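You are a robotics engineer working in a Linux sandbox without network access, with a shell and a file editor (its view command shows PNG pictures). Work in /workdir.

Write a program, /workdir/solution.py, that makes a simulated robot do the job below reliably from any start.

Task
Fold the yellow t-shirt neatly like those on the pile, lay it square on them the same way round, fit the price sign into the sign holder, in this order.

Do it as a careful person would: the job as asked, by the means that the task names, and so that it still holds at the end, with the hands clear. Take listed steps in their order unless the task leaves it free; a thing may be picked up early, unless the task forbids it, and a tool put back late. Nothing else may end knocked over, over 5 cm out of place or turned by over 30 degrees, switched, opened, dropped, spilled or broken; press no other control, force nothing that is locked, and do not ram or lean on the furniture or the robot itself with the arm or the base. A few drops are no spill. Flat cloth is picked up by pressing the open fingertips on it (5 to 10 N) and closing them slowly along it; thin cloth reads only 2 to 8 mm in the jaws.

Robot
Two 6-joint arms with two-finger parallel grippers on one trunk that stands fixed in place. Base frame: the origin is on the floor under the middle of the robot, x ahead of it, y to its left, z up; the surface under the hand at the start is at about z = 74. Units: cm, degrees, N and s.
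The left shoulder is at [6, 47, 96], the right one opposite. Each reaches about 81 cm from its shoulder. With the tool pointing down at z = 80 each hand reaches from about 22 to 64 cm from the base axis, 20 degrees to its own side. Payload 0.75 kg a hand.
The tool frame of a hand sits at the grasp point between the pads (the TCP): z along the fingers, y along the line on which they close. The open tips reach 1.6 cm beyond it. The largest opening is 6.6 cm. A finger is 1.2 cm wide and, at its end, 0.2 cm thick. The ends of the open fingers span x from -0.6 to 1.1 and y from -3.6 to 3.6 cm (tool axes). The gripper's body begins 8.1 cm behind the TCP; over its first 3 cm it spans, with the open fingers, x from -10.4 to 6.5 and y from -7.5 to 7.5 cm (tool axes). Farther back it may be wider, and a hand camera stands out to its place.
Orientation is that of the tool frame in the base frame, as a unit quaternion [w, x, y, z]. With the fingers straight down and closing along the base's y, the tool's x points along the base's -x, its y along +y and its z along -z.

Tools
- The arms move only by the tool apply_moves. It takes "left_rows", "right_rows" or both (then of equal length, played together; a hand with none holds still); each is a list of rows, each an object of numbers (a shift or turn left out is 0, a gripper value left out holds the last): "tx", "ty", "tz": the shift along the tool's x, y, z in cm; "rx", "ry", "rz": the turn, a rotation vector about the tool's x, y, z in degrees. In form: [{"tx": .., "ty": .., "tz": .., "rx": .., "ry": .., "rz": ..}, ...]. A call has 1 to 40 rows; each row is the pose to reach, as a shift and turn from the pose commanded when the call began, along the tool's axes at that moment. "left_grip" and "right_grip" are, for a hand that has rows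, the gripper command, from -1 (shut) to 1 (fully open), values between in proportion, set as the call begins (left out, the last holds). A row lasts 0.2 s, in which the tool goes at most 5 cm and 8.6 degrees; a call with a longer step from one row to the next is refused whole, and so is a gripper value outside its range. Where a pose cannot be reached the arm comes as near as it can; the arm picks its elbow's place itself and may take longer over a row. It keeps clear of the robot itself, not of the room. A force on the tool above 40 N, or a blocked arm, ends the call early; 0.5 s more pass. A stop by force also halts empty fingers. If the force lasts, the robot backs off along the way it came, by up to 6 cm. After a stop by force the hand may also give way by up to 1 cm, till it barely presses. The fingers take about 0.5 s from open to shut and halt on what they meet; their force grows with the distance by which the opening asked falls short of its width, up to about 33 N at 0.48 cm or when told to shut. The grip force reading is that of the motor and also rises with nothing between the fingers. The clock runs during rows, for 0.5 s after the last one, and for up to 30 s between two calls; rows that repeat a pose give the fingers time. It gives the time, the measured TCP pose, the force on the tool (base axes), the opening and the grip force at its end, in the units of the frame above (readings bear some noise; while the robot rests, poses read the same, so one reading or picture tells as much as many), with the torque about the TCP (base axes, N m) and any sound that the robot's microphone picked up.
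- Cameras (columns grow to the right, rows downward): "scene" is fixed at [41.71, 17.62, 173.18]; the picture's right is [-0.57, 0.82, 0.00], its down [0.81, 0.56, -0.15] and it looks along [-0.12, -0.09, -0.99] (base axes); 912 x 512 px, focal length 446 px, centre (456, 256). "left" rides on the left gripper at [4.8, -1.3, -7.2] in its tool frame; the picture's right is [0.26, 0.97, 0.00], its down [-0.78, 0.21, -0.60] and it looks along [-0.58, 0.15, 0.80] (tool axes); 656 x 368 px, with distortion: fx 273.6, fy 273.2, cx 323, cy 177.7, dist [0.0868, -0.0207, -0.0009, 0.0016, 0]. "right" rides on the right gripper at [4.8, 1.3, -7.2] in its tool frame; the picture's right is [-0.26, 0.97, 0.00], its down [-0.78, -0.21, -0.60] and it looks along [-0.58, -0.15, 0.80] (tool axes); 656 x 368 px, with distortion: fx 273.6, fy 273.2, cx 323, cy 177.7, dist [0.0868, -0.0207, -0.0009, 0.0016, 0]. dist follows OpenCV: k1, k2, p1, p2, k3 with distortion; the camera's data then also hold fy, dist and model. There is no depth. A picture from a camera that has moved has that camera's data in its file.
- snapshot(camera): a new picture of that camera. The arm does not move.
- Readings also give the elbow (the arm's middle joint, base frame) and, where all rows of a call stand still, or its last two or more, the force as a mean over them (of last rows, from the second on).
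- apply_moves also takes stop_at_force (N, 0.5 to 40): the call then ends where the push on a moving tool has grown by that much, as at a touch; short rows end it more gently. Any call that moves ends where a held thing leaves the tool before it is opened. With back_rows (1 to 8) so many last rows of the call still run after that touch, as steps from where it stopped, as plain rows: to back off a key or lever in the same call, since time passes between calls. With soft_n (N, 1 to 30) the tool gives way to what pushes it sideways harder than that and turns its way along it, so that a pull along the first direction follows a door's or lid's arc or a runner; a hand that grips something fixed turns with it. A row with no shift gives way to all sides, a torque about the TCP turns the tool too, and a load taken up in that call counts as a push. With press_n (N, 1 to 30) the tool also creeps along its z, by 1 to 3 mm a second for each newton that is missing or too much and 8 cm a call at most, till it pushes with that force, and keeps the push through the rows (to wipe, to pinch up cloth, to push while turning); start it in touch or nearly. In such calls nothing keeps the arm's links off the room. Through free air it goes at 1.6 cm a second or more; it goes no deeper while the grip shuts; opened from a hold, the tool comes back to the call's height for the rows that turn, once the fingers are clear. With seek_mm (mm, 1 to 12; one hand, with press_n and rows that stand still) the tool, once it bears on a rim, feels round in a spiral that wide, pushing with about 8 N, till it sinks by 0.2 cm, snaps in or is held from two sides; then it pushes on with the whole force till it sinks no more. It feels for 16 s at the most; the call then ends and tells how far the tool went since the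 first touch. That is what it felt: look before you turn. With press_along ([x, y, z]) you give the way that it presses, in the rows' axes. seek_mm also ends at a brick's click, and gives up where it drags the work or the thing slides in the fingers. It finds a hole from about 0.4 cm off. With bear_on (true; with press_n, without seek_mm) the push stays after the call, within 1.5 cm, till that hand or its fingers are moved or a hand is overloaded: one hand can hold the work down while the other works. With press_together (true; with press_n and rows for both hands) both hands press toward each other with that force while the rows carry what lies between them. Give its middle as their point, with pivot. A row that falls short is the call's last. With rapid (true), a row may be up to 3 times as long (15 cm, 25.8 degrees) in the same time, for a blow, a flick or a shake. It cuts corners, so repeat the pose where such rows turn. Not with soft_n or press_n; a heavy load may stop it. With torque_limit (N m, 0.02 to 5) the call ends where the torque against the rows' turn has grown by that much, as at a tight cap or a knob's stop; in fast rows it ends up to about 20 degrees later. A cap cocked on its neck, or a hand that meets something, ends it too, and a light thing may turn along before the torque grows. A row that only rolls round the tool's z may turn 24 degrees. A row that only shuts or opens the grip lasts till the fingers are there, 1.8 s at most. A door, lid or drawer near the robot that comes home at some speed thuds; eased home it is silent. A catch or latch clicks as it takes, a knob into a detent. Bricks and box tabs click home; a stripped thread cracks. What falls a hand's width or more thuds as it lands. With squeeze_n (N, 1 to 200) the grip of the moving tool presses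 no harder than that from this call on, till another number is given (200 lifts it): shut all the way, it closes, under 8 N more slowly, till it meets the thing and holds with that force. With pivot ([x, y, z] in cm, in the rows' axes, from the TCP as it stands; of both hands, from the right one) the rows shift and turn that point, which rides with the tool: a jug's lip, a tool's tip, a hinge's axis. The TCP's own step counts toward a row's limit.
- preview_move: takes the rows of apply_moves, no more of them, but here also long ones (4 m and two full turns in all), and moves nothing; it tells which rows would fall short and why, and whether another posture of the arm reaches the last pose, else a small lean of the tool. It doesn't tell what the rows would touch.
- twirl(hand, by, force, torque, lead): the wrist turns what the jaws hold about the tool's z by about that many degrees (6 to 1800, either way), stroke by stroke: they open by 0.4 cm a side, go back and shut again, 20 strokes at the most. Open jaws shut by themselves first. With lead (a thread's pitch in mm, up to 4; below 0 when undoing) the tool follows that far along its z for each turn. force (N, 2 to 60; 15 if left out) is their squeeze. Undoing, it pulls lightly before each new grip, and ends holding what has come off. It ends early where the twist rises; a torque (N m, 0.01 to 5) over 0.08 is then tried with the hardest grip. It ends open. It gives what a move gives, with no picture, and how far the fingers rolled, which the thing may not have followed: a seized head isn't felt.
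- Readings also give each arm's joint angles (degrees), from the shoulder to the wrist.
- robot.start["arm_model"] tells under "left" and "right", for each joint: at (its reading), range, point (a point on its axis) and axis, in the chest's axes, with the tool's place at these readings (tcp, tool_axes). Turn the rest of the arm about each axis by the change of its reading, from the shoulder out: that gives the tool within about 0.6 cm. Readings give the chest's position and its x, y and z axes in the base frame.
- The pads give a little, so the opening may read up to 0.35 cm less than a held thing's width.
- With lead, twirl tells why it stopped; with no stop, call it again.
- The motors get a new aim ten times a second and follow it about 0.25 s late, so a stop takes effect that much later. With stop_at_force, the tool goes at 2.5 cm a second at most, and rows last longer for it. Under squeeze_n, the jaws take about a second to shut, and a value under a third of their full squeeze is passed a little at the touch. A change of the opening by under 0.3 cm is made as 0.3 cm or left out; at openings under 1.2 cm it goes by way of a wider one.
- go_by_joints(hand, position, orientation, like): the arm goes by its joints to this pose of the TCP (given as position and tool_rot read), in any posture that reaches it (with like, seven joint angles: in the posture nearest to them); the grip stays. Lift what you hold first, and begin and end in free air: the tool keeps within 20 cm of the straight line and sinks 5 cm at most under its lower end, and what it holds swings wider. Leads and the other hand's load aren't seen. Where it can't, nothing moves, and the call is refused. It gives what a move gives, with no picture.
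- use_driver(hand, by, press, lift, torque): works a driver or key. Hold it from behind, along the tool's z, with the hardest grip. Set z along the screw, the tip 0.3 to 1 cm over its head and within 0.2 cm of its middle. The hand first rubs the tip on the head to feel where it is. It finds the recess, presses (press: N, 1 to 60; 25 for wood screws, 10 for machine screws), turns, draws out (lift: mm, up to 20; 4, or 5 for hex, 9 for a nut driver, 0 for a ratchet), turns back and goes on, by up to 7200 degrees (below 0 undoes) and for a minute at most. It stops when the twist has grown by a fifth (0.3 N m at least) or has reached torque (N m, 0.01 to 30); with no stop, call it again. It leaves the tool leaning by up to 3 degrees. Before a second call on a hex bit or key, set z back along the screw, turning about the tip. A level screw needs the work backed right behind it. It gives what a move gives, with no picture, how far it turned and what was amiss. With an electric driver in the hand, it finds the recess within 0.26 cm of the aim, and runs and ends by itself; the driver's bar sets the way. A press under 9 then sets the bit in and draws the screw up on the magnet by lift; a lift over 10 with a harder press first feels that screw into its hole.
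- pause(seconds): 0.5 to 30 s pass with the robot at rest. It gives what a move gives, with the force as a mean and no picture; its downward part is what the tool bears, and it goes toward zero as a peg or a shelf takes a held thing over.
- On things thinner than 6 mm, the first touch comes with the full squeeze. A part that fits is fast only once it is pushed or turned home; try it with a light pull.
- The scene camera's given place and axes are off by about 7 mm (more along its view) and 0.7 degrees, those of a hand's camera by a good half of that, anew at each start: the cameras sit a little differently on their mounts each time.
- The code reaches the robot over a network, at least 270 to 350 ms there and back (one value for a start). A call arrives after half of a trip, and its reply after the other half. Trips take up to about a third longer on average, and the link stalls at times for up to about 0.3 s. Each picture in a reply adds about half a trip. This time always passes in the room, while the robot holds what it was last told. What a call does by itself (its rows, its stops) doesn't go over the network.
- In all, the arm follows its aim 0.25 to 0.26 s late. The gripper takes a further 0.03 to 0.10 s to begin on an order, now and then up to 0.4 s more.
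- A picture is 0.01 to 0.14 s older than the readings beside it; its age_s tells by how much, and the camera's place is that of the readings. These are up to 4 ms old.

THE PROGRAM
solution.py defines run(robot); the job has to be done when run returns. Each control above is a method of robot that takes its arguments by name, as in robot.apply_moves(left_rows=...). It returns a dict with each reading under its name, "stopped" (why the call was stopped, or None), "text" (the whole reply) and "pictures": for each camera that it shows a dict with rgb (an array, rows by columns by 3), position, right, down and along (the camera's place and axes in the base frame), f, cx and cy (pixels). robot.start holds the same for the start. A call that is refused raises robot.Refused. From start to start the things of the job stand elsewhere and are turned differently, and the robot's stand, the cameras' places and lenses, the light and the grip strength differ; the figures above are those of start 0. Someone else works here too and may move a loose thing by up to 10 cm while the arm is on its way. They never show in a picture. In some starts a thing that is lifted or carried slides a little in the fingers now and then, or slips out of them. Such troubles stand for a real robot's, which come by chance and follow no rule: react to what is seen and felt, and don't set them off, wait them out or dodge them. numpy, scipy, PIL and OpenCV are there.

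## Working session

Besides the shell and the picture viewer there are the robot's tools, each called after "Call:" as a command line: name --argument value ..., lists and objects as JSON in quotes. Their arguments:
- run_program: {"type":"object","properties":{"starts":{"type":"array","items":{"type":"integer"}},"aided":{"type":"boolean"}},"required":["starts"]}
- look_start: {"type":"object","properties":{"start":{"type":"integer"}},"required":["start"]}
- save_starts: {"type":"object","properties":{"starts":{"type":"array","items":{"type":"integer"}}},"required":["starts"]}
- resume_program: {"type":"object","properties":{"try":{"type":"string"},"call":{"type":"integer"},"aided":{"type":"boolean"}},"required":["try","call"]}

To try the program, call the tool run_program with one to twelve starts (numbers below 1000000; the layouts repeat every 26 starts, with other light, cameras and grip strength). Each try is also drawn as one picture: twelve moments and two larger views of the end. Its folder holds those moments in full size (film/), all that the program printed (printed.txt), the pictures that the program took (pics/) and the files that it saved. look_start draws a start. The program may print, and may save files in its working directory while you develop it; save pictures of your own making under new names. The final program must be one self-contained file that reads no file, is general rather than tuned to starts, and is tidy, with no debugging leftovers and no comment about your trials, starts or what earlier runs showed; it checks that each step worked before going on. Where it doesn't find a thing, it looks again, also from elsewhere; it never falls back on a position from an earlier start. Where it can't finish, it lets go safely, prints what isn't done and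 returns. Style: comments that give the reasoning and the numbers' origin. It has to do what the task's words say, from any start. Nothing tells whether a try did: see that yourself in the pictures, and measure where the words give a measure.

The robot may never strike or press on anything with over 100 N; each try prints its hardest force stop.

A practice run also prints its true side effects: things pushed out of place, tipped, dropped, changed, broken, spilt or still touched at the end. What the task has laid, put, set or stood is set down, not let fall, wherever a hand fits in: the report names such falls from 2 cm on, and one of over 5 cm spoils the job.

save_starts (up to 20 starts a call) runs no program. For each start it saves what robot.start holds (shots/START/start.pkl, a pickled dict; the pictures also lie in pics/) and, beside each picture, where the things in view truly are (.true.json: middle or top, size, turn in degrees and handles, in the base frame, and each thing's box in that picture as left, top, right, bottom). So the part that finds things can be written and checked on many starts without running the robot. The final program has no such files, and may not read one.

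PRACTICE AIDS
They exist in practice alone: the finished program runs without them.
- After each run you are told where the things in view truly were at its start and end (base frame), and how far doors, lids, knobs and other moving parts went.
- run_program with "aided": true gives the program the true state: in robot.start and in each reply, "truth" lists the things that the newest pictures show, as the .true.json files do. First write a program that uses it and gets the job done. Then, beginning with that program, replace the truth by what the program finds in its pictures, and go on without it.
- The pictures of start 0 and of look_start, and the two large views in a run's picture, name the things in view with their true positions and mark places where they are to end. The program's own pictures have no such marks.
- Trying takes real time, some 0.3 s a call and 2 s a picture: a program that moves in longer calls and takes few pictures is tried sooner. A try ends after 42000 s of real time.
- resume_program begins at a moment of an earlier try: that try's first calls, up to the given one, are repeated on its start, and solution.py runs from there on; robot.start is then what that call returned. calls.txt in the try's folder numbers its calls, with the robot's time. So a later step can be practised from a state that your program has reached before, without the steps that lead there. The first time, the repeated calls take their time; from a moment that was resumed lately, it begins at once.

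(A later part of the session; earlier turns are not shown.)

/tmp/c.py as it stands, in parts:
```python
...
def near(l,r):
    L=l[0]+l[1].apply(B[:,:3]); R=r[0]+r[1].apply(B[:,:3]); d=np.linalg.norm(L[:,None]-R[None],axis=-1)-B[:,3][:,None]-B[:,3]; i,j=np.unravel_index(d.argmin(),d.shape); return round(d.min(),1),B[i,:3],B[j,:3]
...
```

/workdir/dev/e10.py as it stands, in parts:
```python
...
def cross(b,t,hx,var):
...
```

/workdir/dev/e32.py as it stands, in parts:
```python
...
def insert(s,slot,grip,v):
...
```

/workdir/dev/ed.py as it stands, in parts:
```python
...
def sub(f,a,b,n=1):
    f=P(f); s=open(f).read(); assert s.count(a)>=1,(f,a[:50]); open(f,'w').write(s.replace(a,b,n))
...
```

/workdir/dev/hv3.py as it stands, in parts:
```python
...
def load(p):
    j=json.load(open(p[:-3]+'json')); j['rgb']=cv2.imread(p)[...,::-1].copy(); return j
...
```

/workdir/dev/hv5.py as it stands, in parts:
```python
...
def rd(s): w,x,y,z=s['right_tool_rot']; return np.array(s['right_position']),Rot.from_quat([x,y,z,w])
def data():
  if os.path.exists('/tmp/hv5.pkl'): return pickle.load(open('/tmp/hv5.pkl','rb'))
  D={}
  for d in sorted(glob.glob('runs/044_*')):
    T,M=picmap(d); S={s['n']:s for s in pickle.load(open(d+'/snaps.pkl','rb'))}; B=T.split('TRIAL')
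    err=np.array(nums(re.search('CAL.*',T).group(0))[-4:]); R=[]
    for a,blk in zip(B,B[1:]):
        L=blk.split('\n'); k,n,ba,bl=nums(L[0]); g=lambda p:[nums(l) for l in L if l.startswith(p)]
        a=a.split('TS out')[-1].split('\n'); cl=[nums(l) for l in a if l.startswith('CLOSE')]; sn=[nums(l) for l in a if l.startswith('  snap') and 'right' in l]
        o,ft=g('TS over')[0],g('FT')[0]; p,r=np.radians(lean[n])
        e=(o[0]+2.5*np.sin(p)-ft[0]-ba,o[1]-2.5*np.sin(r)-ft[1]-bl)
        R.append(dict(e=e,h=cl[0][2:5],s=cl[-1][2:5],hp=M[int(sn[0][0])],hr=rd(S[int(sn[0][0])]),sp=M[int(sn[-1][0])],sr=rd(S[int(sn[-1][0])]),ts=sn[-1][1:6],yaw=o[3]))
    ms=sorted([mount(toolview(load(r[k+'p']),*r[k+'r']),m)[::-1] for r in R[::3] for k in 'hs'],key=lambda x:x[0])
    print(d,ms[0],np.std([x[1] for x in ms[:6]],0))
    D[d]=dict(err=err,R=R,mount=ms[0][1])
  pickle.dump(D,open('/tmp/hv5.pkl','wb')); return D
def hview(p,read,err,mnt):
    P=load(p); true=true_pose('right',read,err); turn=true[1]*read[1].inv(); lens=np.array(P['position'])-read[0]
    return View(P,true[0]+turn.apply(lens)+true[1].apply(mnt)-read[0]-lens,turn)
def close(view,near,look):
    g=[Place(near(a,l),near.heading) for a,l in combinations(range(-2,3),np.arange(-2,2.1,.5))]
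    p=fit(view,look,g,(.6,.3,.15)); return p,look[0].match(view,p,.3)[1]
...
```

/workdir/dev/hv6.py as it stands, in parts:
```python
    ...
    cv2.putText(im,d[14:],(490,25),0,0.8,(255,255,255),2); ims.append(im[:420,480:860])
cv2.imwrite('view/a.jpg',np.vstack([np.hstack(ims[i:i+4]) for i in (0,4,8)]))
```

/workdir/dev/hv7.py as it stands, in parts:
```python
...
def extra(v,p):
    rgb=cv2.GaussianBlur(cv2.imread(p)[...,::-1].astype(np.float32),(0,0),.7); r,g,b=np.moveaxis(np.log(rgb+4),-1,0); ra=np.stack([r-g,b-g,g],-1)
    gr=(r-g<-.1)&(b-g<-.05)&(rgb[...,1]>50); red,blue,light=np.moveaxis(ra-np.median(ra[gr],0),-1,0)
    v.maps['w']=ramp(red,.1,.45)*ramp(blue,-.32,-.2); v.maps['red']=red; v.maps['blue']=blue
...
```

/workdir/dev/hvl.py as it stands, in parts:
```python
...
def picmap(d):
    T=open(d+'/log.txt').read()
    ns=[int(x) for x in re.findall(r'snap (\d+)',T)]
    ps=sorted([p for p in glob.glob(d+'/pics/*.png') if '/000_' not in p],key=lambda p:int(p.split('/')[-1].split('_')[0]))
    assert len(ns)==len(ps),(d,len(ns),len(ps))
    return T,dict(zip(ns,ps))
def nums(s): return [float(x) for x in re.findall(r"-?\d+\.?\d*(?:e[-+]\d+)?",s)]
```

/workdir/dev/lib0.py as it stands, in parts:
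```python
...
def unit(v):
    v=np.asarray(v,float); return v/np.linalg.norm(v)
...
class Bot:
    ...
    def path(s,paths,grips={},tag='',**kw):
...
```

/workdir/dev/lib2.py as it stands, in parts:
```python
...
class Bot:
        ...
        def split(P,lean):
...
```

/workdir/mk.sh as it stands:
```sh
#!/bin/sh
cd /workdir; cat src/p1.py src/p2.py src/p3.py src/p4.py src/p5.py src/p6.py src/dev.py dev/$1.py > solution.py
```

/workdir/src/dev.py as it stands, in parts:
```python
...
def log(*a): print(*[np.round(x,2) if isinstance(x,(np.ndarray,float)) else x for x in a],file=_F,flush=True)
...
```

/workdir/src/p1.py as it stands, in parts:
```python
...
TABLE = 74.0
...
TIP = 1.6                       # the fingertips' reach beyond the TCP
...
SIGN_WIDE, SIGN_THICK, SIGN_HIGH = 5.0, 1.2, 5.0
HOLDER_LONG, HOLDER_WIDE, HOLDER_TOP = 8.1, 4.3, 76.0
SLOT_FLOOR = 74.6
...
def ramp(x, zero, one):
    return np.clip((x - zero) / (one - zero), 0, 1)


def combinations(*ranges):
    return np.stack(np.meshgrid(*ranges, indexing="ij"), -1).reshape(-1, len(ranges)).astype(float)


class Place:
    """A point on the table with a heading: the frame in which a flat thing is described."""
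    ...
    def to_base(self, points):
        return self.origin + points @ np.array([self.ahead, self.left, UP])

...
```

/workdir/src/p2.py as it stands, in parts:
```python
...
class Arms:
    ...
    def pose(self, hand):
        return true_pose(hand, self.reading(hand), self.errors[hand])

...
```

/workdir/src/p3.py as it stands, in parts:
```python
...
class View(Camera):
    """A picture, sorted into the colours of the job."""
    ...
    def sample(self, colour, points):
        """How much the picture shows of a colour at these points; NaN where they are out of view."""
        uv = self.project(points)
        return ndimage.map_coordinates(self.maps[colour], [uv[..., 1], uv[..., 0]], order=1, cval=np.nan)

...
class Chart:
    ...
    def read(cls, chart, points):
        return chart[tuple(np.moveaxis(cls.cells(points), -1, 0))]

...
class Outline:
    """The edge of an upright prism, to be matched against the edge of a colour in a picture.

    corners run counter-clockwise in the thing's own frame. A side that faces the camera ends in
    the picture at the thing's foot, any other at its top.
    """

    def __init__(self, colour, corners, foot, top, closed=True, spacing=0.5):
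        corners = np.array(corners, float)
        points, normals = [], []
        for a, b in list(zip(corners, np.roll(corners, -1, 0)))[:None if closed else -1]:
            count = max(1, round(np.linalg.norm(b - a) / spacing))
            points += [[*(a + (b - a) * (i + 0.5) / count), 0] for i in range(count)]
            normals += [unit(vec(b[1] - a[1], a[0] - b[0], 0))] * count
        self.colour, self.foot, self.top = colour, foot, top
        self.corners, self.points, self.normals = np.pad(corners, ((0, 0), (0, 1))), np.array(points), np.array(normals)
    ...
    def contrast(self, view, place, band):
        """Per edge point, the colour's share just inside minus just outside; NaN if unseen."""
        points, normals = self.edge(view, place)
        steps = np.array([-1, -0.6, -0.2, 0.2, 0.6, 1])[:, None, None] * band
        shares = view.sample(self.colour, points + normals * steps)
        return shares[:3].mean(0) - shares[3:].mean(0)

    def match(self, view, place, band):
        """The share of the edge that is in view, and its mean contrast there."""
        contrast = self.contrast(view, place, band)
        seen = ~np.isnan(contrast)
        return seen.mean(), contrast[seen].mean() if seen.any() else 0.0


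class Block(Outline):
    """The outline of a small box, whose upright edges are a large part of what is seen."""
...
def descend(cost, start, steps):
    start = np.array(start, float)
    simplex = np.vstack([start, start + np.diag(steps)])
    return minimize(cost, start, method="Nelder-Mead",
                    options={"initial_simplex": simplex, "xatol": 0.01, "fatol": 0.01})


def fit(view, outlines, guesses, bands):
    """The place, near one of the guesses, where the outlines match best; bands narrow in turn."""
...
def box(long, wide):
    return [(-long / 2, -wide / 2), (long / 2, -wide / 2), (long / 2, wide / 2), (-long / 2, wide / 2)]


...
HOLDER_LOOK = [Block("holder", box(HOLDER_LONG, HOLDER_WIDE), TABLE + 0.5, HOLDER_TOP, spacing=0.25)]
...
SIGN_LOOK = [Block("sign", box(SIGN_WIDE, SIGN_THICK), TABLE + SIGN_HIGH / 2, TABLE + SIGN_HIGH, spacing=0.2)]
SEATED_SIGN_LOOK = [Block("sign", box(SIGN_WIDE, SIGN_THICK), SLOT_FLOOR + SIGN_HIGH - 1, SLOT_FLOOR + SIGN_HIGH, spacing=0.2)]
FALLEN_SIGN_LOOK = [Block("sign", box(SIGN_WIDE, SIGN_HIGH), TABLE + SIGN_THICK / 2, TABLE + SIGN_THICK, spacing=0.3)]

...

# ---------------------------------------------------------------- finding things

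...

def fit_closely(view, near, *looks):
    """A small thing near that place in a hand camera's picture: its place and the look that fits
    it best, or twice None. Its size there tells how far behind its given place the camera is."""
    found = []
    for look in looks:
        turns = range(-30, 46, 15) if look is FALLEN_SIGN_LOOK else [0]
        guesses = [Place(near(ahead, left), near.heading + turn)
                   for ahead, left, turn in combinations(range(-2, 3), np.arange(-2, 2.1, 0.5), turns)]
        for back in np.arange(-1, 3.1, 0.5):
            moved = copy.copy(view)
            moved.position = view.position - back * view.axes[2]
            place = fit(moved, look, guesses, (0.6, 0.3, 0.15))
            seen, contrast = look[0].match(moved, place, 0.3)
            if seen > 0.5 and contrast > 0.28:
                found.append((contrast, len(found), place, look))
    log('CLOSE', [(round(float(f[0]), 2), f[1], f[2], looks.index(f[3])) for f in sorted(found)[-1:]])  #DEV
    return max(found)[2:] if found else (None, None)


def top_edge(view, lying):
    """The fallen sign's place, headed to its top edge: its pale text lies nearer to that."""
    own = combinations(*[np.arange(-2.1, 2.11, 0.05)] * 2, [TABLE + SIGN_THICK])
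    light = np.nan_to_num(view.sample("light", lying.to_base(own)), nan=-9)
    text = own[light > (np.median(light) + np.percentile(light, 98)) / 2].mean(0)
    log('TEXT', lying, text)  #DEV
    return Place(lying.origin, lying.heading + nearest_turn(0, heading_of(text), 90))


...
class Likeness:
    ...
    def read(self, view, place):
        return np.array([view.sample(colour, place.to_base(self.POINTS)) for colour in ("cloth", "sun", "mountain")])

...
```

```bash
cd /workdir; cat > /tmp/x.py <<'E'
import re,sys,numpy as np,glob
sys.path.insert(0,'dev'); from hvl import *
np.set_printoptions(suppress=True,linewidth=200,precision=2)
lean={0:(10,7),1:(10,7),2:(10,7),3:(10,14),4:(6,10),5:(0,0)}
R=[]
for d in sorted(glob.glob('runs/044_*')):
    for blk in open(d+'/log.txt').read().split('TRIAL')[1:]:
        L=blk.split('\n'); k,n,ba,bl=nums(L[0]); g=lambda p:[nums(l) for l in L if l.startswith(p)]
        o,e,ft=g('TS over')[0],g('TS end')[0],np.array(g('FT')); p,r=np.radians(lean[n])
        er=np.array((o[0]+2.5*np.sin(p)-ft[0,0],o[1]-2.5*np.sin(r)-ft[0,1])); ok=e[2]<77.45 and abs(e[0])<0.6 and abs(e[1])<0.7
        R.append((n,er,ok,e,ft,d[14:]))
for n in range(6):
    r=[x for x in R if x[0]==n and abs(x[1]).max()<0.45]; print(n,sum(x[2] for x in r),len(r))
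    for x in r:
        if not x[2]: print('   ',x[5],x[1],x[3],x[4].ravel())
    f=np.array([x[4] for x in R if x[0]==n]); print(' mean',f.mean(0).ravel(),'\n sd',f.std(0).ravel())
E
python3 /tmp/x.py
```

```text
0 6 13
    160 [-0.36  0.2 ] [-0.5, 0.1, 77.5, -90.0, 12.0] [ 0.49 -0.8  77.37  0.62 -0.92 76.14  0.17 -0.01 75.51 -0.2   0.07 75.56 -0.4  -0.02 74.87 -0.37 -0.05 74.65]
    160 [-0.28  0.17] [-0.5, 0.2, 77.5, -90.0, 12.0] [ 0.31 -0.67 77.18  0.51 -0.78 76.03  0.16 -0.05 75.48 -0.24  0.03 75.42 -0.38 -0.01 74.74 -0.37 -0.05 74.59]
    164 [-0.13  0.13] [-0.3, 0.2, 77.7, -90.0, 4.0] [ 0.46 -0.63 77.22  0.55 -0.71 76.48  0.13  0.05 75.85  0.14  0.09 75.84 -0.14  0.24 75.39 -0.16  0.22 75.31]
    169 [-0.22  0.26] [-0.4, 0.2, 77.8, -90.0, 7.0] [ 0.85 -0.86 77.85  1.05 -0.93 76.4   0.23 -0.19 75.62  0.14 -0.04 75.73 -0.25  0.04 75.36 -0.25  0.04 75.34]
    169 [-0.27  0.29] [-0.4, 0.3, 77.8, -90.0, 10.0] [ 0.8  -0.79 78.49  1.   -0.95 76.42  0.28 -0.27 75.5   0.14 -0.12 75.62 -0.29  0.02 75.27 -0.29  0.01 75.25]
    172 [-0.25  0.45] [-0.5, 0.2, 77.6, -89.0, 15.0] [ 0.68 -0.75 77.35  0.75 -0.53 75.86  0.18 -0.32 75.37 -0.14 -0.2  75.44 -0.58 -0.   75.15 -0.56 -0.05 75.13]
    172 [-0.2  -0.19] [-0.6, 0.5, 78.5, -90.0, 2.0] [ 0.43 -0.61 77.07  0.65 -0.6  76.44  0.47  0.26 75.97  0.03  0.54 76.28 -0.58  0.79 75.87 -0.54  0.75 75.86]
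 mean [ 0.57 -0.79 77.69  0.71 -0.86 76.28  0.29 -0.   75.73 -0.07  0.16 75.65 -0.33  0.18 75.3  -0.32  0.17 75.27] 
 sd [0.16 0.12 0.53 0.16 0.16 0.4  0.18 0.37 0.39 0.21 0.33 0.47 0.22 0.26 0.53 0.22 0.26 0.54]
1 6 10
    160 [-0.27  0.2 ] [-0.5, 0.2, 77.6, -90.0, 11.0] [ 0.4  -0.7  77.26  0.63 -0.83 76.12  0.22 -0.07 75.51 -0.21 -0.06 75.61 -0.39 -0.06 75.06 -0.35 -0.1  74.84]
    161 [-0.39  0.37] [-0.6, 0.3, 78.3, -90.0, 12.0] [ 0.52 -0.77 77.56  0.63 -0.86 76.03  0.28 -0.2  75.5   0.07 -0.04 75.61 -0.32 -0.04 75.58 -0.32 -0.05 75.56]
    164 [-0.22  0.15] [-0.3, 0.2, 77.9, -90.0, 4.0] [ 0.65 -0.85 77.34  0.71 -0.83 76.56  0.27  0.07 76.06  0.25  0.06 76.03 -0.01  0.13 75.6  -0.02  0.12 75.57]
    190 [-0.2   0.45] [-0.4, 0.3, 77.5, -89.0, 10.0] [ 0.53 -0.65 77.2   0.8  -0.7  76.24  0.28 -0.46 75.36  0.2  -0.36 75.35 -0.2  -0.16 75.12 -0.19 -0.18 75.1 ]
 mean [ 0.6  -0.81 77.78  0.73 -0.86 76.33  0.29  0.02 75.78 -0.01  0.19 75.75 -0.25  0.22 75.46 -0.24  0.2  75.45] 
 sd [0.14 0.14 0.55 0.14 0.17 0.33 0.26 0.36 0.44 0.2  0.39 0.53 0.23 0.33 0.66 0.24 0.33 0.67]
2 5 12
    158 [-0.04  0.09] [-0.2, 0.2, 77.5, -90.0, 1.0] [ 0.67 -0.89 77.41  0.62 -0.83 76.8   0.27  0.06 75.79  0.15  0.08 75.7  -0.09  0.19 75.38 -0.1   0.2  75.05]
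    158 [-0.17  0.02] [-0.2, 0.2, 77.6, -90.0, 2.0] [ 0.7  -0.92 77.42  0.73 -0.93 76.83  0.26  0.11 75.74  0.12  0.11 75.63 -0.03  0.22 75.38 -0.03  0.21 75.23]
    164 [-0.18  0.05] [-0.2, 0.2, 77.9, -90.0, 2.0] [ 0.61 -0.85 77.26  0.7  -0.81 76.59  0.07  0.21 76.19  0.05  0.22 76.18 -0.03  0.24 75.88  0.01  0.22 75.53]
    169 [0.03 0.35] [-0.3, 0.2, 77.9, -90.0, 6.0] [ 0.9  -1.05 78.71  0.95 -1.09 77.84 -0.02 -0.21 75.77 -0.09 -0.17 75.85 -0.35 -0.04 75.67 -0.32 -0.07 75.47]
    173 [-0.12  0.24] [-0.3, 0.3, 77.8, -90.0, 6.0] [ 0.45 -0.74 78.17  0.53 -0.78 77.23  0.05 -0.03 75.61 -0.    0.02 75.67 -0.17  0.1  75.56 -0.19  0.08 75.42]
    175 [-0.21  0.07] [-0.3, 0.2, 77.8, -90.0, 3.0] [ 0.64 -1.07 78.42  0.78 -1.16 77.65  0.29  0.12 76.13  0.13  0.15 75.99 -0.09  0.26 75.64 -0.08  0.24 75.32]
    180 [-0.25  0.15] [-0.5, 0.2, 77.8, -90.0, 10.0] [ 0.78 -0.95 78.22  0.8  -0.93 77.13  0.19  0.   75.38  0.02  0.13 75.52 -0.27  0.09 75.25 -0.23  0.05 75.1 ]
 mean [ 0.61 -0.82 77.77  0.65 -0.84 76.88  0.16  0.02 75.92 -0.12  0.19 75.95 -0.26  0.29 75.71 -0.23  0.26 75.57] 
 sd [0.15 0.15 0.57 0.15 0.15 0.55 0.17 0.34 0.48 0.19 0.37 0.53 0.2  0.46 0.56 0.2  0.47 0.63]
3 10 17
    160 [-0.41 -0.14] [-0.6, 0.1, 77.7, -90.0, 18.0] [ 0.44 -0.46 77.21  0.4  -0.5  76.07  0.13 -0.16 76.01 -0.5   0.32 75.6  -0.35  0.22 74.65 -0.33  0.21 74.66]
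    161 [-0.38  0.21] [-0.6, 0.2, 78.2, -90.0, 12.0] [ 0.91 -0.71 78.68  1.05 -0.63 77.23  0.25 -0.14 75.5  -0.07 -0.04 75.63 -0.34  0.14 75.65 -0.34  0.13 75.62]
    169 [-0.37  0.22] [-0.8, 0.2, 78.3, -91.0, 17.0] [ 1.   -0.62 78.74  1.21 -0.71 77.6   0.34 -0.17 75.88  0.07 -0.04 76.1  -0.45 -0.07 75.82 -0.44 -0.07 75.81]
    172 [-0.07  0.31] [-0.7, 0.2, 77.8, -89.0, 20.0] [ 0.6  -0.51 77.46  0.6  -0.45 75.97  0.07 -0.35 75.43 -0.22 -0.26 75.61 -0.7  -0.08 75.34 -0.68 -0.11 75.32]
    173 [-0.28  0.4 ] [-0.6, 0.3, 78.2, -90.0, 13.0] [ 0.71 -0.6  78.54  1.01 -0.9  77.64  0.15 -0.31 75.69 -0.13 -0.16 75.87 -0.45 -0.   75.75 -0.44 -0.02 75.72]
    173 [0.09 0.37] [-0.3, 0.2, 77.6, -90.0, 5.0] [ 0.84 -0.57 78.57  1.01 -0.72 77.63 -0.19 -0.39 75.56 -0.25 -0.31 75.57 -0.43 -0.11 75.29 -0.42 -0.12 75.14]
    190 [-0.25  0.42] [-0.5, 0.3, 77.9, -89.0, 10.0] [ 0.48 -0.52 77.29  0.49 -0.46 76.36  0.19 -0.35 75.88  0.11 -0.21 75.92 -0.3  -0.1  75.57 -0.29 -0.13 75.49]
 mean [ 0.74 -0.59 77.86  0.79 -0.61 76.69  0.13 -0.25 75.92 -0.35  0.05 75.92 -0.41  0.13 75.48 -0.38  0.11 75.39] 
 sd [0.17 0.12 0.56 0.21 0.13 0.55 0.3  0.18 0.43 0.26 0.3  0.49 0.25 0.29 0.64 0.25 0.29 0.66]
4 7 17
    158 [-0.29 -0.03] [-0.2, 0.2, 78.0, -90.0, 2.0] [ 0.85 -0.7  77.34  0.88 -0.77 76.5   0.14  0.19 75.94  0.01  0.2  75.85  0.04  0.2  75.55]
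    158 [0.16 0.15] [-0.1, 0.2, 78.3, -91.0, 1.0] [ 0.8  -0.68 77.14  0.77 -0.66 76.35 -0.14  0.05 75.88 -0.29  0.09 75.87 -0.28  0.1  75.86]
    158 [-0.15 -0.17] [-0.2, 0.2, 78.3, -90.0, 1.0] [ 0.91 -0.76 77.35  0.9  -0.81 76.52  0.06  0.32 75.94 -0.09  0.36 75.85 -0.09  0.34 75.83]
    160 [-0.45  0.35] [-0.7, 0.2, 77.9, -90.0, 16.0] [ 0.61 -0.58 77.2   0.69 -0.59 75.84  0.01 -0.23 75.2  -0.39 -0.19 75.07 -0.39 -0.2  75.03]
    160 [-0.42 -0.26] [-0.6, 0.2, 78.6, -89.0, 3.0] [ 0.48 -0.47 77.17  0.69 -0.65 76.   -0.06  0.35 76.08 -0.24  0.54 75.92 -0.19  0.49 75.93]
    164 [-0.06  0.29] [-0.2, 0.2, 77.7, -90.0, 2.0] [ 0.52 -0.62 77.14  0.55 -0.62 76.28 -0.03 -0.13 75.68 -0.14  0.01 75.55 -0.12 -0.01 75.3 ]
    164 [ 0.16 -0.01] [-0.0, 0.2, 77.5, -90.0, 1.0] [ 0.7  -0.62 77.11  0.72 -0.69 76.33 -0.26  0.14 75.79 -0.3   0.2  75.7  -0.24  0.2  75.12]
    172 [0.16 0.37] [-0.3, 0.2, 77.7, -90.0, 14.0] [ 0.6  -0.5  77.12  0.69 -0.45 75.9  -0.5  -0.34 75.29 -0.55 -0.19 75.23 -0.41 -0.2  75.11]
    175 [-0.08 -0.17] [-0.2, 0.2, 77.6, -90.0, 1.0] [ 0.84 -0.96 77.84  0.89 -0.95 76.7   0.05  0.31 75.78 -0.14  0.38 75.55 -0.14  0.36 75.12]
    175 [0.18 0.14] [-0.1, 0.2, 77.6, -90.0, 1.0] [ 0.68 -0.97 77.43  0.73 -0.98 76.32 -0.33  0.   75.72 -0.4   0.08 75.66 -0.37  0.06 75.22]
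 mean [ 0.7  -0.67 77.48  0.74 -0.68 76.33 -0.1   0.11 75.75 -0.19  0.21 75.6  -0.17  0.19 75.51] 
 sd [0.16 0.15 0.44 0.15 0.15 0.37 0.29 0.32 0.42 0.17 0.33 0.52 0.17 0.32 0.56]
5 10 12
    160 [-0.14  0.04] [-0.4, -0.1, 77.5, -90.0, 10.0] [-0.06  0.06 76.5  -0.3  -0.21 74.47]
    161 [0.21 0.31] [0.1, 0.1, 77.9, -90.0, 15.0] [ 0.09 -0.01 76.71  0.03 -0.2  74.97]
 mean [ 0.12 -0.06 76.7   0.25 -0.17 74.97] 
 sd [0.12 0.09 0.14 0.41 0.39 0.5 ]
```

```bash
cd /workdir; awk '/TRIAL 3 /,/TRIAL 4 /' runs/044_start169/log.txt | cut -c1-170; grep -B1 "^FT over" runs/044_start169/log.txt | grep insert | cut -c1-100; sed -n 50,60p runs/044_start169/calls.txt | cut -c1-300
```

```text
TRIAL 3 5 [-0.18 -0.09]
[176 insert t=295.8 w=262] r [37.6 -5.  82. ] e[-0.2 -0.8 -1.6] F[-1 -1 -2] o1.08 g32.2 q[ 67   1  70 -35] 
[177 insert t=297.1 w=263] r [38.2 -3.8 83.4] e[ 0.  -0.4  0.1] F[-4 -5  0] o1.08 g32.0 q[ 64   1  71 -34] 
[178 insert t=298.7 w=265] r [38.1 -3.8 81.4] e[ 0.2 -0.1  0.5] F[1 0 2] o1.08 g31.8 q[ 66   1  67 -34] 
[179 insert t=300.3 w=266] r [37.9 -4.  80.2] e[0.2 0.  0.4] F[0 1 2] o1.08 g32.1 q[ 67   1  65 -34] 
FT over [ 2.000e-01 -4.000e-02  7.653e+01]
  snap 180 right ([38.1, -4.9, 79.0], -91.0, 0) ([59.2, 3.4], -27.0) ([59.0, 4.3], -29.0)
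TS over [-0.9  0.4 79. ] -91.0 0
[181 insert t=319.2 w=283] r [38.  -3.3 79.4] e[ 0.3  0.7 -0.3] F[2 4 7] o1.08 g31.8 q[ 66   1  64 -34] ['the right tool went since the first touch: [0.14, 0.68, -0.23]']
FT seek [ 0.91 -0.16 75.82]
[182 insert t=321.7 w=285] r [38.  -3.3 79.4] e[0. 0. 0.] F[3 4 7] o1.08 g32.5 q[ 66   1  64 -34] 
  snap 183 right ([38.2, -4.2, 78.3], -92.0, 2) ([59.2, 3.4], -27.0) ([59.0, 4.3], -29.0)
TS end [-0.2  0.3 78.3] -92.0 2
[184 raise_sign t=323.7 w=287] r [38.  -3.4 79.5] e[-0.  -0.1 -1. ] F[5 9 3] o1.08 g32.7 q[ 66   1  65 -34] 
[185 raise_sign t=325.2 w=288] r [37.9 -4.2 79.7] e[-0.2 -0.9 -2.2] F[3 1 0] o1.08 g32.1 q[ 66   1  67 -34] 
[186 raise_sign t=326.8 w=290] r [37.8 -3.5 81.6] e[-0.4 -1.1 -2.4] F[-2 -2 -2] o1.08 g32.3 q[ 62   1  72 -34] 
[187 raise_sign t=328.3 w=291] r [37.9 -3.3 83. ] e[-0.5 -1.  -2.9] F[-1 -2 -2] o1.08 g31.9 q[ 60   1  75 -33] 
  snap 188 right ([38.0, -4.2, 81.9], -92.0, 4) ([59.2, 3.4], -27.0) ([59.0, 4.3], -29.0)
TS out [-0.2  0.5 81.9] -92.0 4
[189 main t=330.7 w=294] r [ 44.2 -14.7  81.2] e[-0.6 -0.6 -2.5] F[ 4  3 -2] o1.08 g32.3 q[ 76   1  66 -37] 
[190 set_down t=332.2 w=295] r [ 45.1 -14.   82. ] e[-0.3 -0.5 -0.7] F[-5 -4 -1] o1.08 g32.4 q[ 74   1  66 -37] 
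[191 set_down t=333.9 w=296] r [ 45.2 -13.9  79.6] e[-0.  -0.3 -0.3] F[1 1 2] o1.08 g32.6 q[ 75   1  62 -37] 
[192 set_down t=335.4 w=297] r [ 44.8 -14.1  78.3] e[-0.1 -0.4 -0.2] F[1 1 1] o1.08 g32.4 q[ 76   1  60 -37] 
[193 set_down t=337.2 w=299] r [ 44.9 -14.   77.6] e[-0.1 -0.3 -0.9] F[ 1 -2 12] o1.08 g31.7 q[ 76   1  59 -37] 
[194 set_down t=338.6 w=300] r [ 44.7 -14.1  77.1] e[-0.2 -0.1 -0.5] F[ 0 -1  1] o1.67 g0.2 q[ 76   1  59 -36] 
[195 release t=340.1 w=301] r [ 44.7 -14.1  76.9] e[-0.2 -0.1 -0.7] F[2 1 1] o6.59 g0.1 q[ 77   1  58 -36] 
[196 release t=341.6 w=302] r [ 44.2 -14.5  83.6] e[-0.6 -0.5 -3. ] F[-1  0 -2] o6.59 g0.0 q[ 74   1  70 -36] 
[197 close_view t=343.1 w=303] r [38.1 -6.4 86.1] e[-0.4 -0.5 -1.4] F[-3 -2 -1] o6.59 g0.0 q[ 69   1  73 -38] 
[198 close_view t=344.6 w=304] r [38.4 -5.8 84. ] e[-0.   0.  -0.5] F[1 0 2] o6.59 g0.0 q[ 69   1  70 -38] 
[199 close_view t=346.0 w=305] r [38.4 -5.9 84. ] e[-0.1  0.  -0.9] F[ 0 -2  0] o6.59 g0.0 q[ 69   1  70 -38] 
[200 close_view t=347.2 w=305] r [38.2 -6.1 84. ] e[-0.3 -0.1 -1.3] F[-2 -2 -1] o6.59 g0.1 q[ 69   1  70 -38] 
  snap 201 right ([44.8, -14.9, 76.5], -102.0, 0) ([59.2, 3.4], -27.0) ([59.0, 4.3], -29.0)
CLOSE [(0.76, 5, (38.1 -4.1 h88.3), 0)]
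[202 close_view t=350.6 w=309] r [ 43.7 -16.   84.8] e[-0.7  0.  -2.7] F[ 4  3 -1] o6.59 g0.1 q[ 78   1  68 -38] 
[203 close_view t=352.1 w=310] r [ 44.1 -15.8  84. ] e[-0.3  0.1 -0.5] F[1 1 2] o6.59 g0.0 q[ 80   1  64 -38] 
[204 close_view t=353.4 w=310] r [ 44.2 -16.1  84. ] e[-0.4  0.  -0.9] F[-2 -2  0] o6.59 g0.1 q[ 80   1  65 -38] 
[205 close_view t=354.7 w=311] r [ 44.2 -16.3  84.1] e[-0.6 -0.3 -1.2] F[-3 -2  0] o6.59 g0.0 q[ 80   1  65 -38] 
  snap 206 right ([44.8, -14.9, 76.5], -102.0, 0) ([59.2, 3.4], -27.0) ([59.0, 4.3], -29.0)
CLOSE [(0.58, 7, (44.5 -14.7 h76.5), 0)]
[207 straddle t=359.2 w=317] r [ 43.8 -15.   82.9] e[-0.5 -0.5 -0.7] F[-4 -3  1] o5.0 g0.1 q[ 79   1  65 -36] 
[208 straddle t=360.5 w=317] r [ 44.2 -14.6  83.4] e[-0.4 -0.5 -0.8] F[-4 -4  1] o5.0 g0.0 q[ 77   1  66 -36] 
[209 straddle t=361.7 w=318] r [ 44.3 -14.5  83.6] e[-0.4 -0.4 -0.7] F[-5 -4  0] o5.0 g0.1 q[ 77   1  66 -36] 
[210 straddle t=363.5 w=319] r [ 44.5 -14.3  82.3] e[-0.1 -0.1 -0.3] F[1 0 1] o5.0 g0.1 q[ 76   1  64 -36] 
[211 straddle t=365.5 w=320] r [ 44.4 -14.4  80.1] e[-0.1  0.  -0.4] F[1 0 1] o5.0 g0.1 q[ 78   1  61 -36] 
[212 straddle t=367.2 w=321] r [ 44.2 -14.5  78.6] e[-0.1  0.  -0.3] F[1 1 0] o5.0 g0.0 q[ 79   1  59 -36] 
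[213 straddle t=368.5 w=322] r [ 44.1 -14.6  78.2] e[-0.3 -0.  -0.5] F[-1  0  2] o5.0 g0.1 q[ 79   1  59 -36] 
[214 shut_on_sign t=369.8 w=322] r [ 44.2 -14.5  78.2] e[-0.2  0.  -0.6] F[0 0 9] o1.08 g32.0 q[ 79   2  58 -36] 
[215 raise_sign t=371.2 w=324] r [ 44.  -14.7  78.2] e[-0.5 -0.1 -1.7] F[2 3 0] o1.08 g32.2 q[ 79   2  59 -36] 
[216 raise_sign t=372.7 w=325] r [ 43.6 -15.   78.6] e[-1.  -0.6 -2.7] F[-1  0 -2] o1.08 g31.4 q[ 78   2  62 -36] 
[217 raise_sign t=374.4 w=326] r [ 44.2 -14.6  80.3] e[-0.9 -0.6 -3. ] F[ 0  1 -2] o1.08 g32.4 q[ 75   2  66 -36] 
[218 raise_sign t=375.9 w=327] r [ 44.2 -14.6  82.1] e[-0.9 -0.7 -3.1] F[ 0 -1 -2] o1.08 g32.1 q[ 74   2  68 -36] 
TRIAL 4 0 [ 0.27 -0.27]
[44 insert t=78.3 w=72] r [38.3 -4.  81.8] e[-0.1 -0.1 -0.4] F[0 2 1] o1.08 g32.3 q[ 79   2  51 -36]
[91 insert t=155.9 w=142] r [38.  -3.8 82. ] e[-0.1 -0.1 -0.6] F[-1  0  1] o1.08 g31.6 q[ 84  -8  44
[136 insert t=230.6 w=208] r [37.7 -3.6 80.8] e[-0.   0.2  0.4] F[0 2 1] o1.08 g32.4 q[ 79  -5  50 -
[179 insert t=300.3 w=266] r [37.9 -4.  80.2] e[0.2 0.  0.4] F[0 1 2] o1.08 g32.1 q[ 67   1  65 -34]
[222 insert t=381.9 w=332] r [38.7 -3.7 82.2] e[-0.  -0.1 -0.4] F[1 0 1] o1.08 g32.4 q[ 78   2  51 -
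[269 insert t=459.9 w=396] r [38.2 -4.5 82. ] e[-0.2 -0.1 -0.8] F[1 1 1] o1.08 g32.3 q[ 80   1  51 -
[316 insert t=536.9 w=460] r [38.7 -3.4 82.3] e[-0.2  0.3 -0.3] F[1 1 1] o1.08 g32.1 q[ 78   1  51 -
[362 insert t=611.8 w=524] r [37.9 -4.  81.5] e[ 0.2 -0.1  0.4] F[0 0 2] o1.08 g32.3 q[ 85  -8  43 -
[406 insert t=686.0 w=588] r [37.9 -4.  81.1] e[ 0.1 -0.1  0.4] F[1 1 2] o1.08 g32.5 q[ 80  -5  51 -
[451 insert t=759.0 w=643] r [37.7 -3.3 80.6] e[0.1 0.1 0.7] F[2 2 2] o1.08 g31.9 q[ 65   1  67 -34]
[494 insert t=837.4 w=701] r [38.5 -4.2 81.9] e[-0.1 -0.2 -0.3] F[0 0 1] o1.08 g32.0 q[ 79   2  51 -
[539 insert t=911.8 w=757] r [38.2 -4.  82. ] e[-0.2 -0.   0.1] F[0 1 2] o1.08 g32.3 q[ 80   1  50 -
[585 insert t=988.0 w=814] r [38.  -3.8 81.8] e[ 0.1 -0.   0.5] F[1 1 2] o1.08 g31.9 q[ 81   1  49 -
[632 insert t=1064.4 w=869] r [37.6 -4.  81.4] e[ 0.   0.1 -0.3] F[2 1 2] o1.08 g31.6 q[ 85  -8  43 
[677 insert t=1138.8 w=923] r [38.1 -3.6 81. ] e[ 0.2 -0.1  0.6] F[1 1 1] o1.08 g31.6 q[ 79  -6  50 
[722 insert t=1212.3 w=981] r [37.7 -3.7 80.3] e[ 0.3 -0.1  0.6] F[0 1 1] o1.08 g32.1 q[ 66   1  67 
[765 insert t=1293.8 w=1040] r [38.4 -4.1 82.7] e[-0.4 -0.1 -0.5] F[-1  0  2] o1.08 g31.6 q[ 79   2 
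[812 insert t=1371.7 w=1095] r [38.2 -4.2 82. ] e[ 0.1 -0.2 -0.4] F[1 1 2] o1.08 g31.9 q[ 81   1  49
50 92.8 s apply_moves
51 95.2 s apply_moves
52 95.6 s snapshot
53 97.2 s apply_moves
54 98.7 s apply_moves
55 100.2 s apply_moves
56 101.9 s apply_moves
57 102.3 s snapshot
58 104.3 s apply_moves
59 105.8 s apply_moves
60 107.6 s apply_moves
```

```bash
cd /workdir; cat dev/ed.py; cat > /tmp/e.py <<'E'
import sys; sys.path.insert(0,'dev')
from ed import *
sub('p1','HOLDER_LONG, HOLDER_WIDE, HOLDER_TOP = 8.1, 4.3, 76.0','HOLDER_LONG, HOLDER_WIDE, HOLDER_TOP = 8.0, 4.15, 76.0')
sub('p3','''SEATED_SIGN_LOOK = [Block("sign", box(SIGN_WIDE, SIGN_THICK), SLOT_FLOOR + SIGN_HIGH - 1, SLOT_FLOOR + SIGN_HIGH, spacing=0.2)]
''','''# From close by its top face alone is a sharper mark: as it stands on the table, and in the slot.
SIGN_TOP_LOOK, SEATED_SIGN_LOOK = ([Outline("grey", box(SIGN_WIDE, SIGN_THICK), z + SIGN_HIGH, z + SIGN_HIGH, spacing=0.2)]
                                   for z in (TABLE, SLOT_FLOOR))
''')
s=open('src/p3.py').read()
a=s.index('def fit_closely'); b=s.index('def top_edge')
s=s[:a]+'''def fit_closely(view, near, *looks):
    """A small thing near that place in a hand camera's picture: its place and the look that fits
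    it best, or twice None."""
    found = []
    for look in looks:
        turns = range(-30, 46, 15) if look is FALLEN_SIGN_LOOK else (-12, 0, 12)
        guesses = [Place(near(ahead, left), near.heading + turn)
                   for ahead, left, turn in combinations(range(-2, 3), np.arange(-2, 2.1, 0.5), turns)]
        place = fit(view, look, guesses, (0.6, 0.3, 0.15))
        seen, contrast = look[0].match(view, place, 0.3)
        if seen > 0.5 and contrast > 0.3:
            found.append((contrast, len(found), place, look))
    log('CLOSE', [(round(float(f[0]), 2), f[1], f[2], looks.index(f[3])) for f in sorted(found)[-1:]])  #DEV
    return max(found)[2:] if found else (None, None)


'''+s[b:]
a=s.index('# ---------------------------------------------------------------- finding things')
s=s[:a]+'''def mount_error(view, point, turn):
    """How far a hand's camera sits from its given place, in the axes of the tool at that pose.
    It is told by the dark open fingers against the table; None if they don't stand out."""
    # A finger's last 2 cm as the camera sees it: its inner edge, its tip and its back.
    finger = np.array([(-0.32, 3.3, -0.4), (0.06, 3.3, TIP), (1.1, 3.3, 1.5), (1.42, 4.32, -0.5)])
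    points, normals = [], []
    for side in (1, -1):
        corners = point + turn.apply(finger * (1, side, 1))
        for a, b in zip(corners, corners[1:]):
            points += list(np.linspace(a, b, 10)[1:-1])
            normals += [side * unit(np.cross(b - a, a - view.position))] * 8

    def contrast(shift, band):
        light = ramp(view.sample("light", points - turn.apply(shift) + normals * Outline.STEPS * band), -1.5, -0.3)
        return np.nan_to_num(light[3:] - light[:3]).mean(0)

    shift = max(combinations(*[np.arange(-1.6, 1.7, 0.4)] * 3), key=lambda shift: contrast(shift, 0.5).sum())
    for band in (0.5, 0.25, 0.1):
        shift = descend(lambda shift: -contrast(shift, band).sum(), shift, [band] * 3).x
    log('MOUNT', shift, contrast(shift, 0.15).reshape(2, -1).mean(1))  #DEV
    return shift if contrast(shift, 0.15).reshape(2, -1).mean(1).min() > 0.35 else None


'''+s[a:]
s=s.replace('''        steps = np.array([-1, -0.6, -0.2, 0.2, 0.6, 1])[:, None, None] * band
        shares = view.sample(self.colour, points + normals * steps)
''','''        shares = view.sample(self.colour, points + normals * self.STEPS * band)
''').replace('''any other at its top.
    """
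''','''any other at its top.
    """
    STEPS = np.array([-1, -0.6, -0.2, 0.2, 0.6, 1])[:, None, None]      # across an edge, from within
''')
open('src/p3.py','w').write(s)
E
python3 /tmp/e.py; cat > dev/hv8.py <<'E'
import sys,os; sys.path.insert(0,'dev')
from hv5 import *
D=data(); ims=[]
for d in sys.argv[1:]:
    d='runs/044_start'+d; q=D[d]; T,M=picmap(d); S={s['n']:s for s in pickle.load(open(d+'/snaps.pkl','rb'))}; L=T.split('\n')
    for a,b in zip(L,L[1:]):
        if b.startswith('CLOSE') and len(nums(b))>3:
            sn,cl=nums(a),nums(b); n=int(sn[0])
            if np.hypot(sn[1]-cl[2],sn[2]-cl[3])>3: continue
            v=hview(M[n],rd(S[n]),q['err'],q['mount']); near=Place(cl[2:4],cl[4]); cs=[]
            for lk in(SIGN_TOP_LOOK,FALLEN_SIGN_LOOK):
                p=fit_closely(v,near,lk)[0]; cs.append(lk[0].match(v,p,.3)[1] if p else 0)
            print(n,sn[3:6],np.array(cs))
            if sn[5]>5 or cs[0]<.6:
                im=(255*(cv2.imread(M[n])/255)**.6).astype(np.uint8); g=cv2.cvtColor((255*v.maps['grey']).astype(np.uint8),8); cv2.putText(im,str(n),(200,25),0,0.8,(255,255,255),2); ims.append(np.vstack([im[:240,200:480],g[:240,200:480]]))
    print(mount_error(View(load(M[n])),*rd(S[n])),q['mount'])
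ims+=[0*ims[0]]*(-len(ims)%6)
cv2.imwrite('view/a.jpg',np.vstack([np.hstack(ims[i:i+6]) for i in range(0,len(ims),6)]))
E
python3 dev/hv8.py 172
```

```text
def P(f): return f if '/' in f else f'/workdir/src/{f}.py'
def sub(f,a,b,n=1):
    f=P(f); s=open(f).read(); assert s.count(a)>=1,(f,a[:50]); open(f,'w').write(s.replace(a,b,n))
def between(f,a,b,new):
    f=P(f); s=open(f).read(); i=s.index(a); j=s.index(b,i) if b else len(s); open(f,'w').write(s[:i]+new+s[j:])
26 [76.5, -120.0, 0.0] [0.77 0.  ]
69 [76.5, -120.0, 0.0] [0.67 0.  ]
115 [76.5, -126.0, 0.0] [0.32 0.  ]
162 [77.3, -122.0, 26.0] [0.62 0.  ]
218 [76.5, -125.0, 0.0] [0.62 0.  ]
236 [76.5, -127.0, 0.0] [0.79 0.  ]
291 [76.5, -130.0, 0.0] [0.64 0.  ]
310 [76.5, -129.0, 0.0] [0.79 0.  ]
356 [76.5, -120.0, 0.0] [0.56 0.  ]
398 [76.5, -120.0, 0.0] [0.73 0.  ]
454 [76.5, -120.0, 0.0] [0.56 0.  ]
501 [76.5, -120.0, 0.0] [0.7 0. ]
548 [76.5, -120.0, 0.0] [0.74 0.  ]
602 [76.5, -123.0, 0.0] [0.65 0.  ]
620 [76.5, -124.0, 0.0] [0.79 0.  ]
674 [76.5, -120.0, 0.0] [0.55 0.  ]
694 [76.5, -119.0, 0.0] [0.8 0. ]
737 [76.5, -120.0, 0.0] [0.69 0.  ]
784 [76.5, -120.0, 0.0] [0.74 0.  ]
830 [76.5, -131.0, 0.0] [0.3 0. ]
874 [77.3, -123.0, 28.0] [0.61 0.  ]
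930 [76.5, -120.0, 0.0] [0.61 0.  ]
[ 0.11 -0.09  0.33] [ 0.14 -0.09  0.29]
```

View /workdir/view/a.jpg

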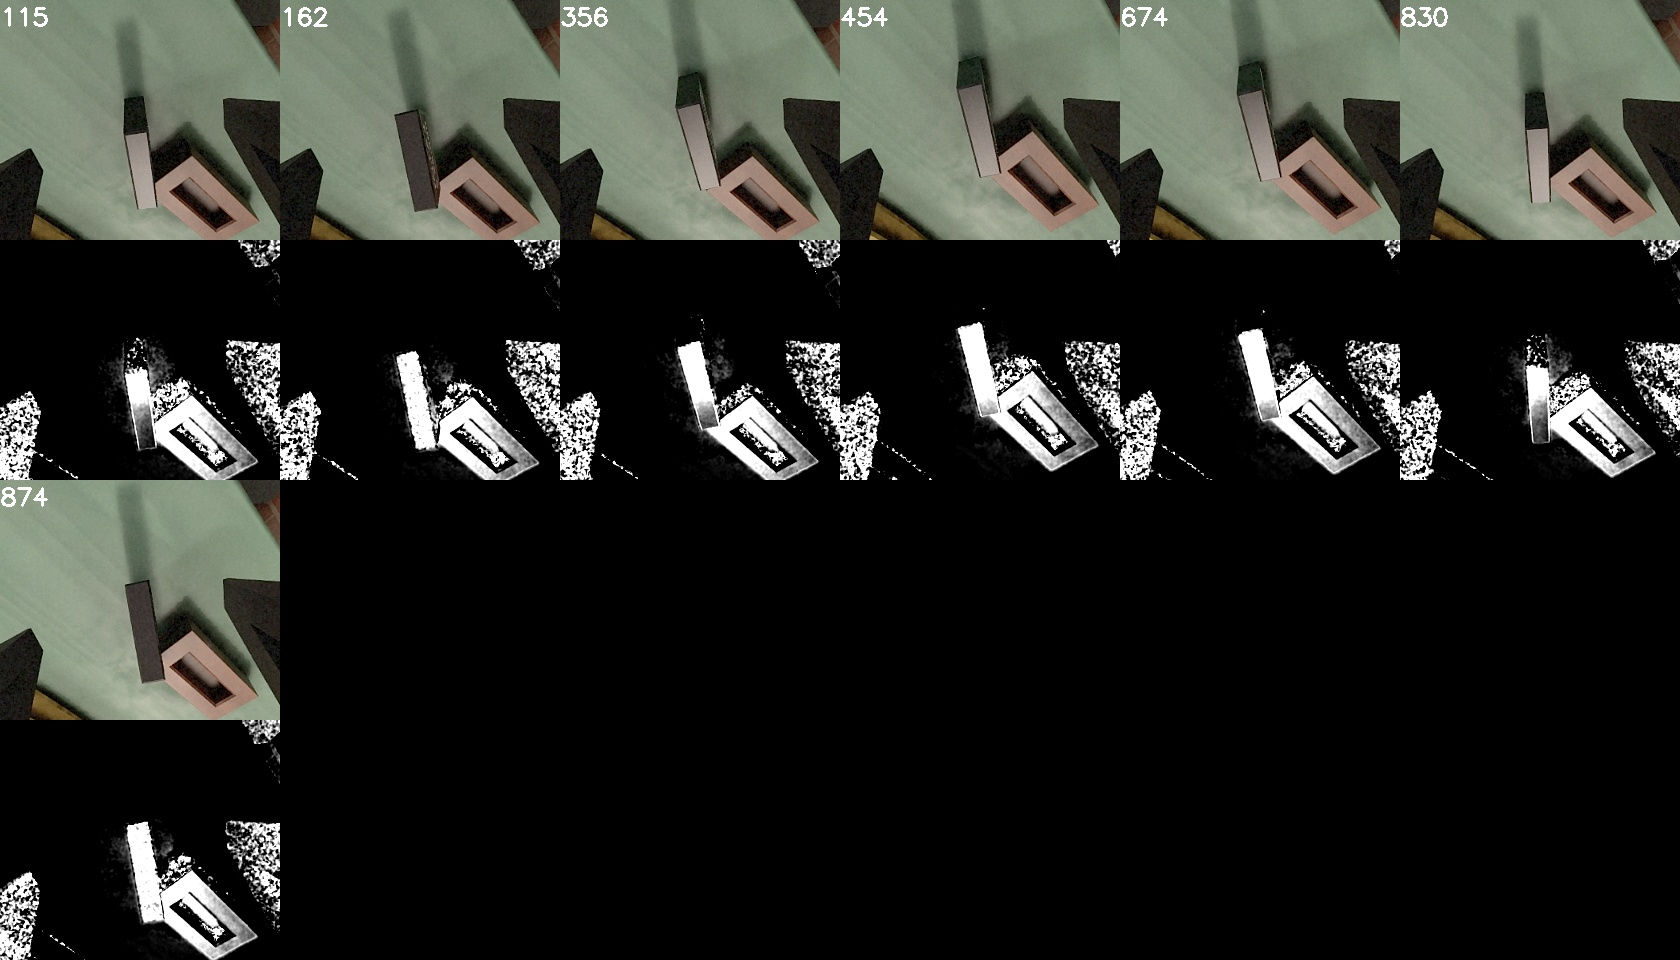

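```bash
cd /workdir; cat > /tmp/x.py <<'E'
import sys,os; sys.path.insert(0,'dev')
from hv5 import *
exec(open('dev/hv7.py').read().split('LK=')[0])
for d,q in data().items():
    A=[];B=[]
    for r in q['R'][::4]:
        h0,s0=Place(r['h'],r['h'][2]),Place(r['s'],r['s'][2]); v=hview(r['hp'],r['hr'],q['err'],q['mount']); extra(v,r['hp'])
        h=close(v,h0,HOLDER_LOOK)[0]; pts=h.to_base(combinations(np.arange(-3,3.1,.2),(-1.5,-1.2,1.2,1.5),[76])); A.append([v.sample(k,pts) for k in('red','blue','light')])
        v=hview(r['sp'],r['sr'],q['err'],q['mount']); extra(v,r['sp']); s=close(v,s0,SIGN_TOP_LOOK)[0]; pts=s.to_base(combinations(np.arange(-2,2.1,.1),(-.3,0,.3),[79])); B.append([v.sample(k,pts) for k in('red','blue','light')])
    A,B=np.hstack(A),np.hstack(B); f=lambda X:[np.nanpercentile(x,[5,95]) for x in(X[0],X[1],X[0]-X[1],X[2])]
    print(d[14:],'H',*f(A),' S',*f(B))
E
python3 /tmp/x.py
```

```text
158 H [0.48 0.59] [-0.02  0.07] [0.42 0.6 ] [-0.46 -0.19]  S [0.28 0.33] [0.15 0.2 ] [0.1  0.16] [-0.7  -0.55]
160 H [0.49 0.6 ] [-0.02  0.06] [0.43 0.62] [-0.53 -0.24]  S [0.26 0.3 ] [0.12 0.16] [0.12 0.16] [-1.06 -0.75]
161 H [0.56 0.67] [-0.06  0.03] [0.53 0.73] [-0.55 -0.27]  S [0.29 0.3 ] [0.17 0.19] [0.11 0.12] [-0.65 -0.02]
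164 H [0.57 0.67] [-0.04  0.05] [0.53 0.71] [-0.53 -0.26]  S [0.27 0.29] [0.18 0.19] [0.08 0.11] [-0.75 -0.32]
169 H [0.51 0.62] [-0.03  0.05] [0.46 0.64] [-0.53 -0.25]  S [0.27 0.28] [0.18 0.19] [0.09 0.1 ] [-0.51 -0.13]
172 H [0.49 0.62] [-0.04  0.07] [0.43 0.65] [-0.55 -0.22]  S [0.24 0.36] [0.14 0.2 ] [0.09 0.19] [-1.66  0.05]
173 H [0.49 0.61] [-0.03  0.07] [0.42 0.64] [-0.58 -0.22]  S [0.29 0.34] [0.14 0.18] [0.13 0.18] [-0.8  -0.59]
174 H [0.5 0.6] [-0.02  0.05] [0.45 0.62] [-0.49 -0.2 ]  S [0.27 0.31] [0.14 0.18] [0.11 0.15] [-0.87 -0.62]
175 H [0.55 0.66] [-0.03  0.09] [0.47 0.68] [-0.54 -0.18]  S [0.33 0.4 ] [0.12 0.2 ] [0.16 0.25] [-1.04 -0.79]
180 H [0.55 0.66] [-0.04  0.05] [0.5  0.69] [-0.53 -0.28]  S [0.29 0.33] [0.17 0.2 ] [0.1  0.15] [-0.66 -0.1 ]
181 H [0.56 0.66] [-0.06  0.04] [0.53 0.72] [-0.56 -0.28]  S [0.3  0.33] [0.16 0.19] [0.12 0.16] [-0.95 -0.73]
190 H [0.53 0.63] [-0.03  0.05] [0.48 0.65] [-0.49 -0.2 ]  S [0.26 0.29] [0.16 0.19] [0.09 0.12] [-0.71 -0.21]
```

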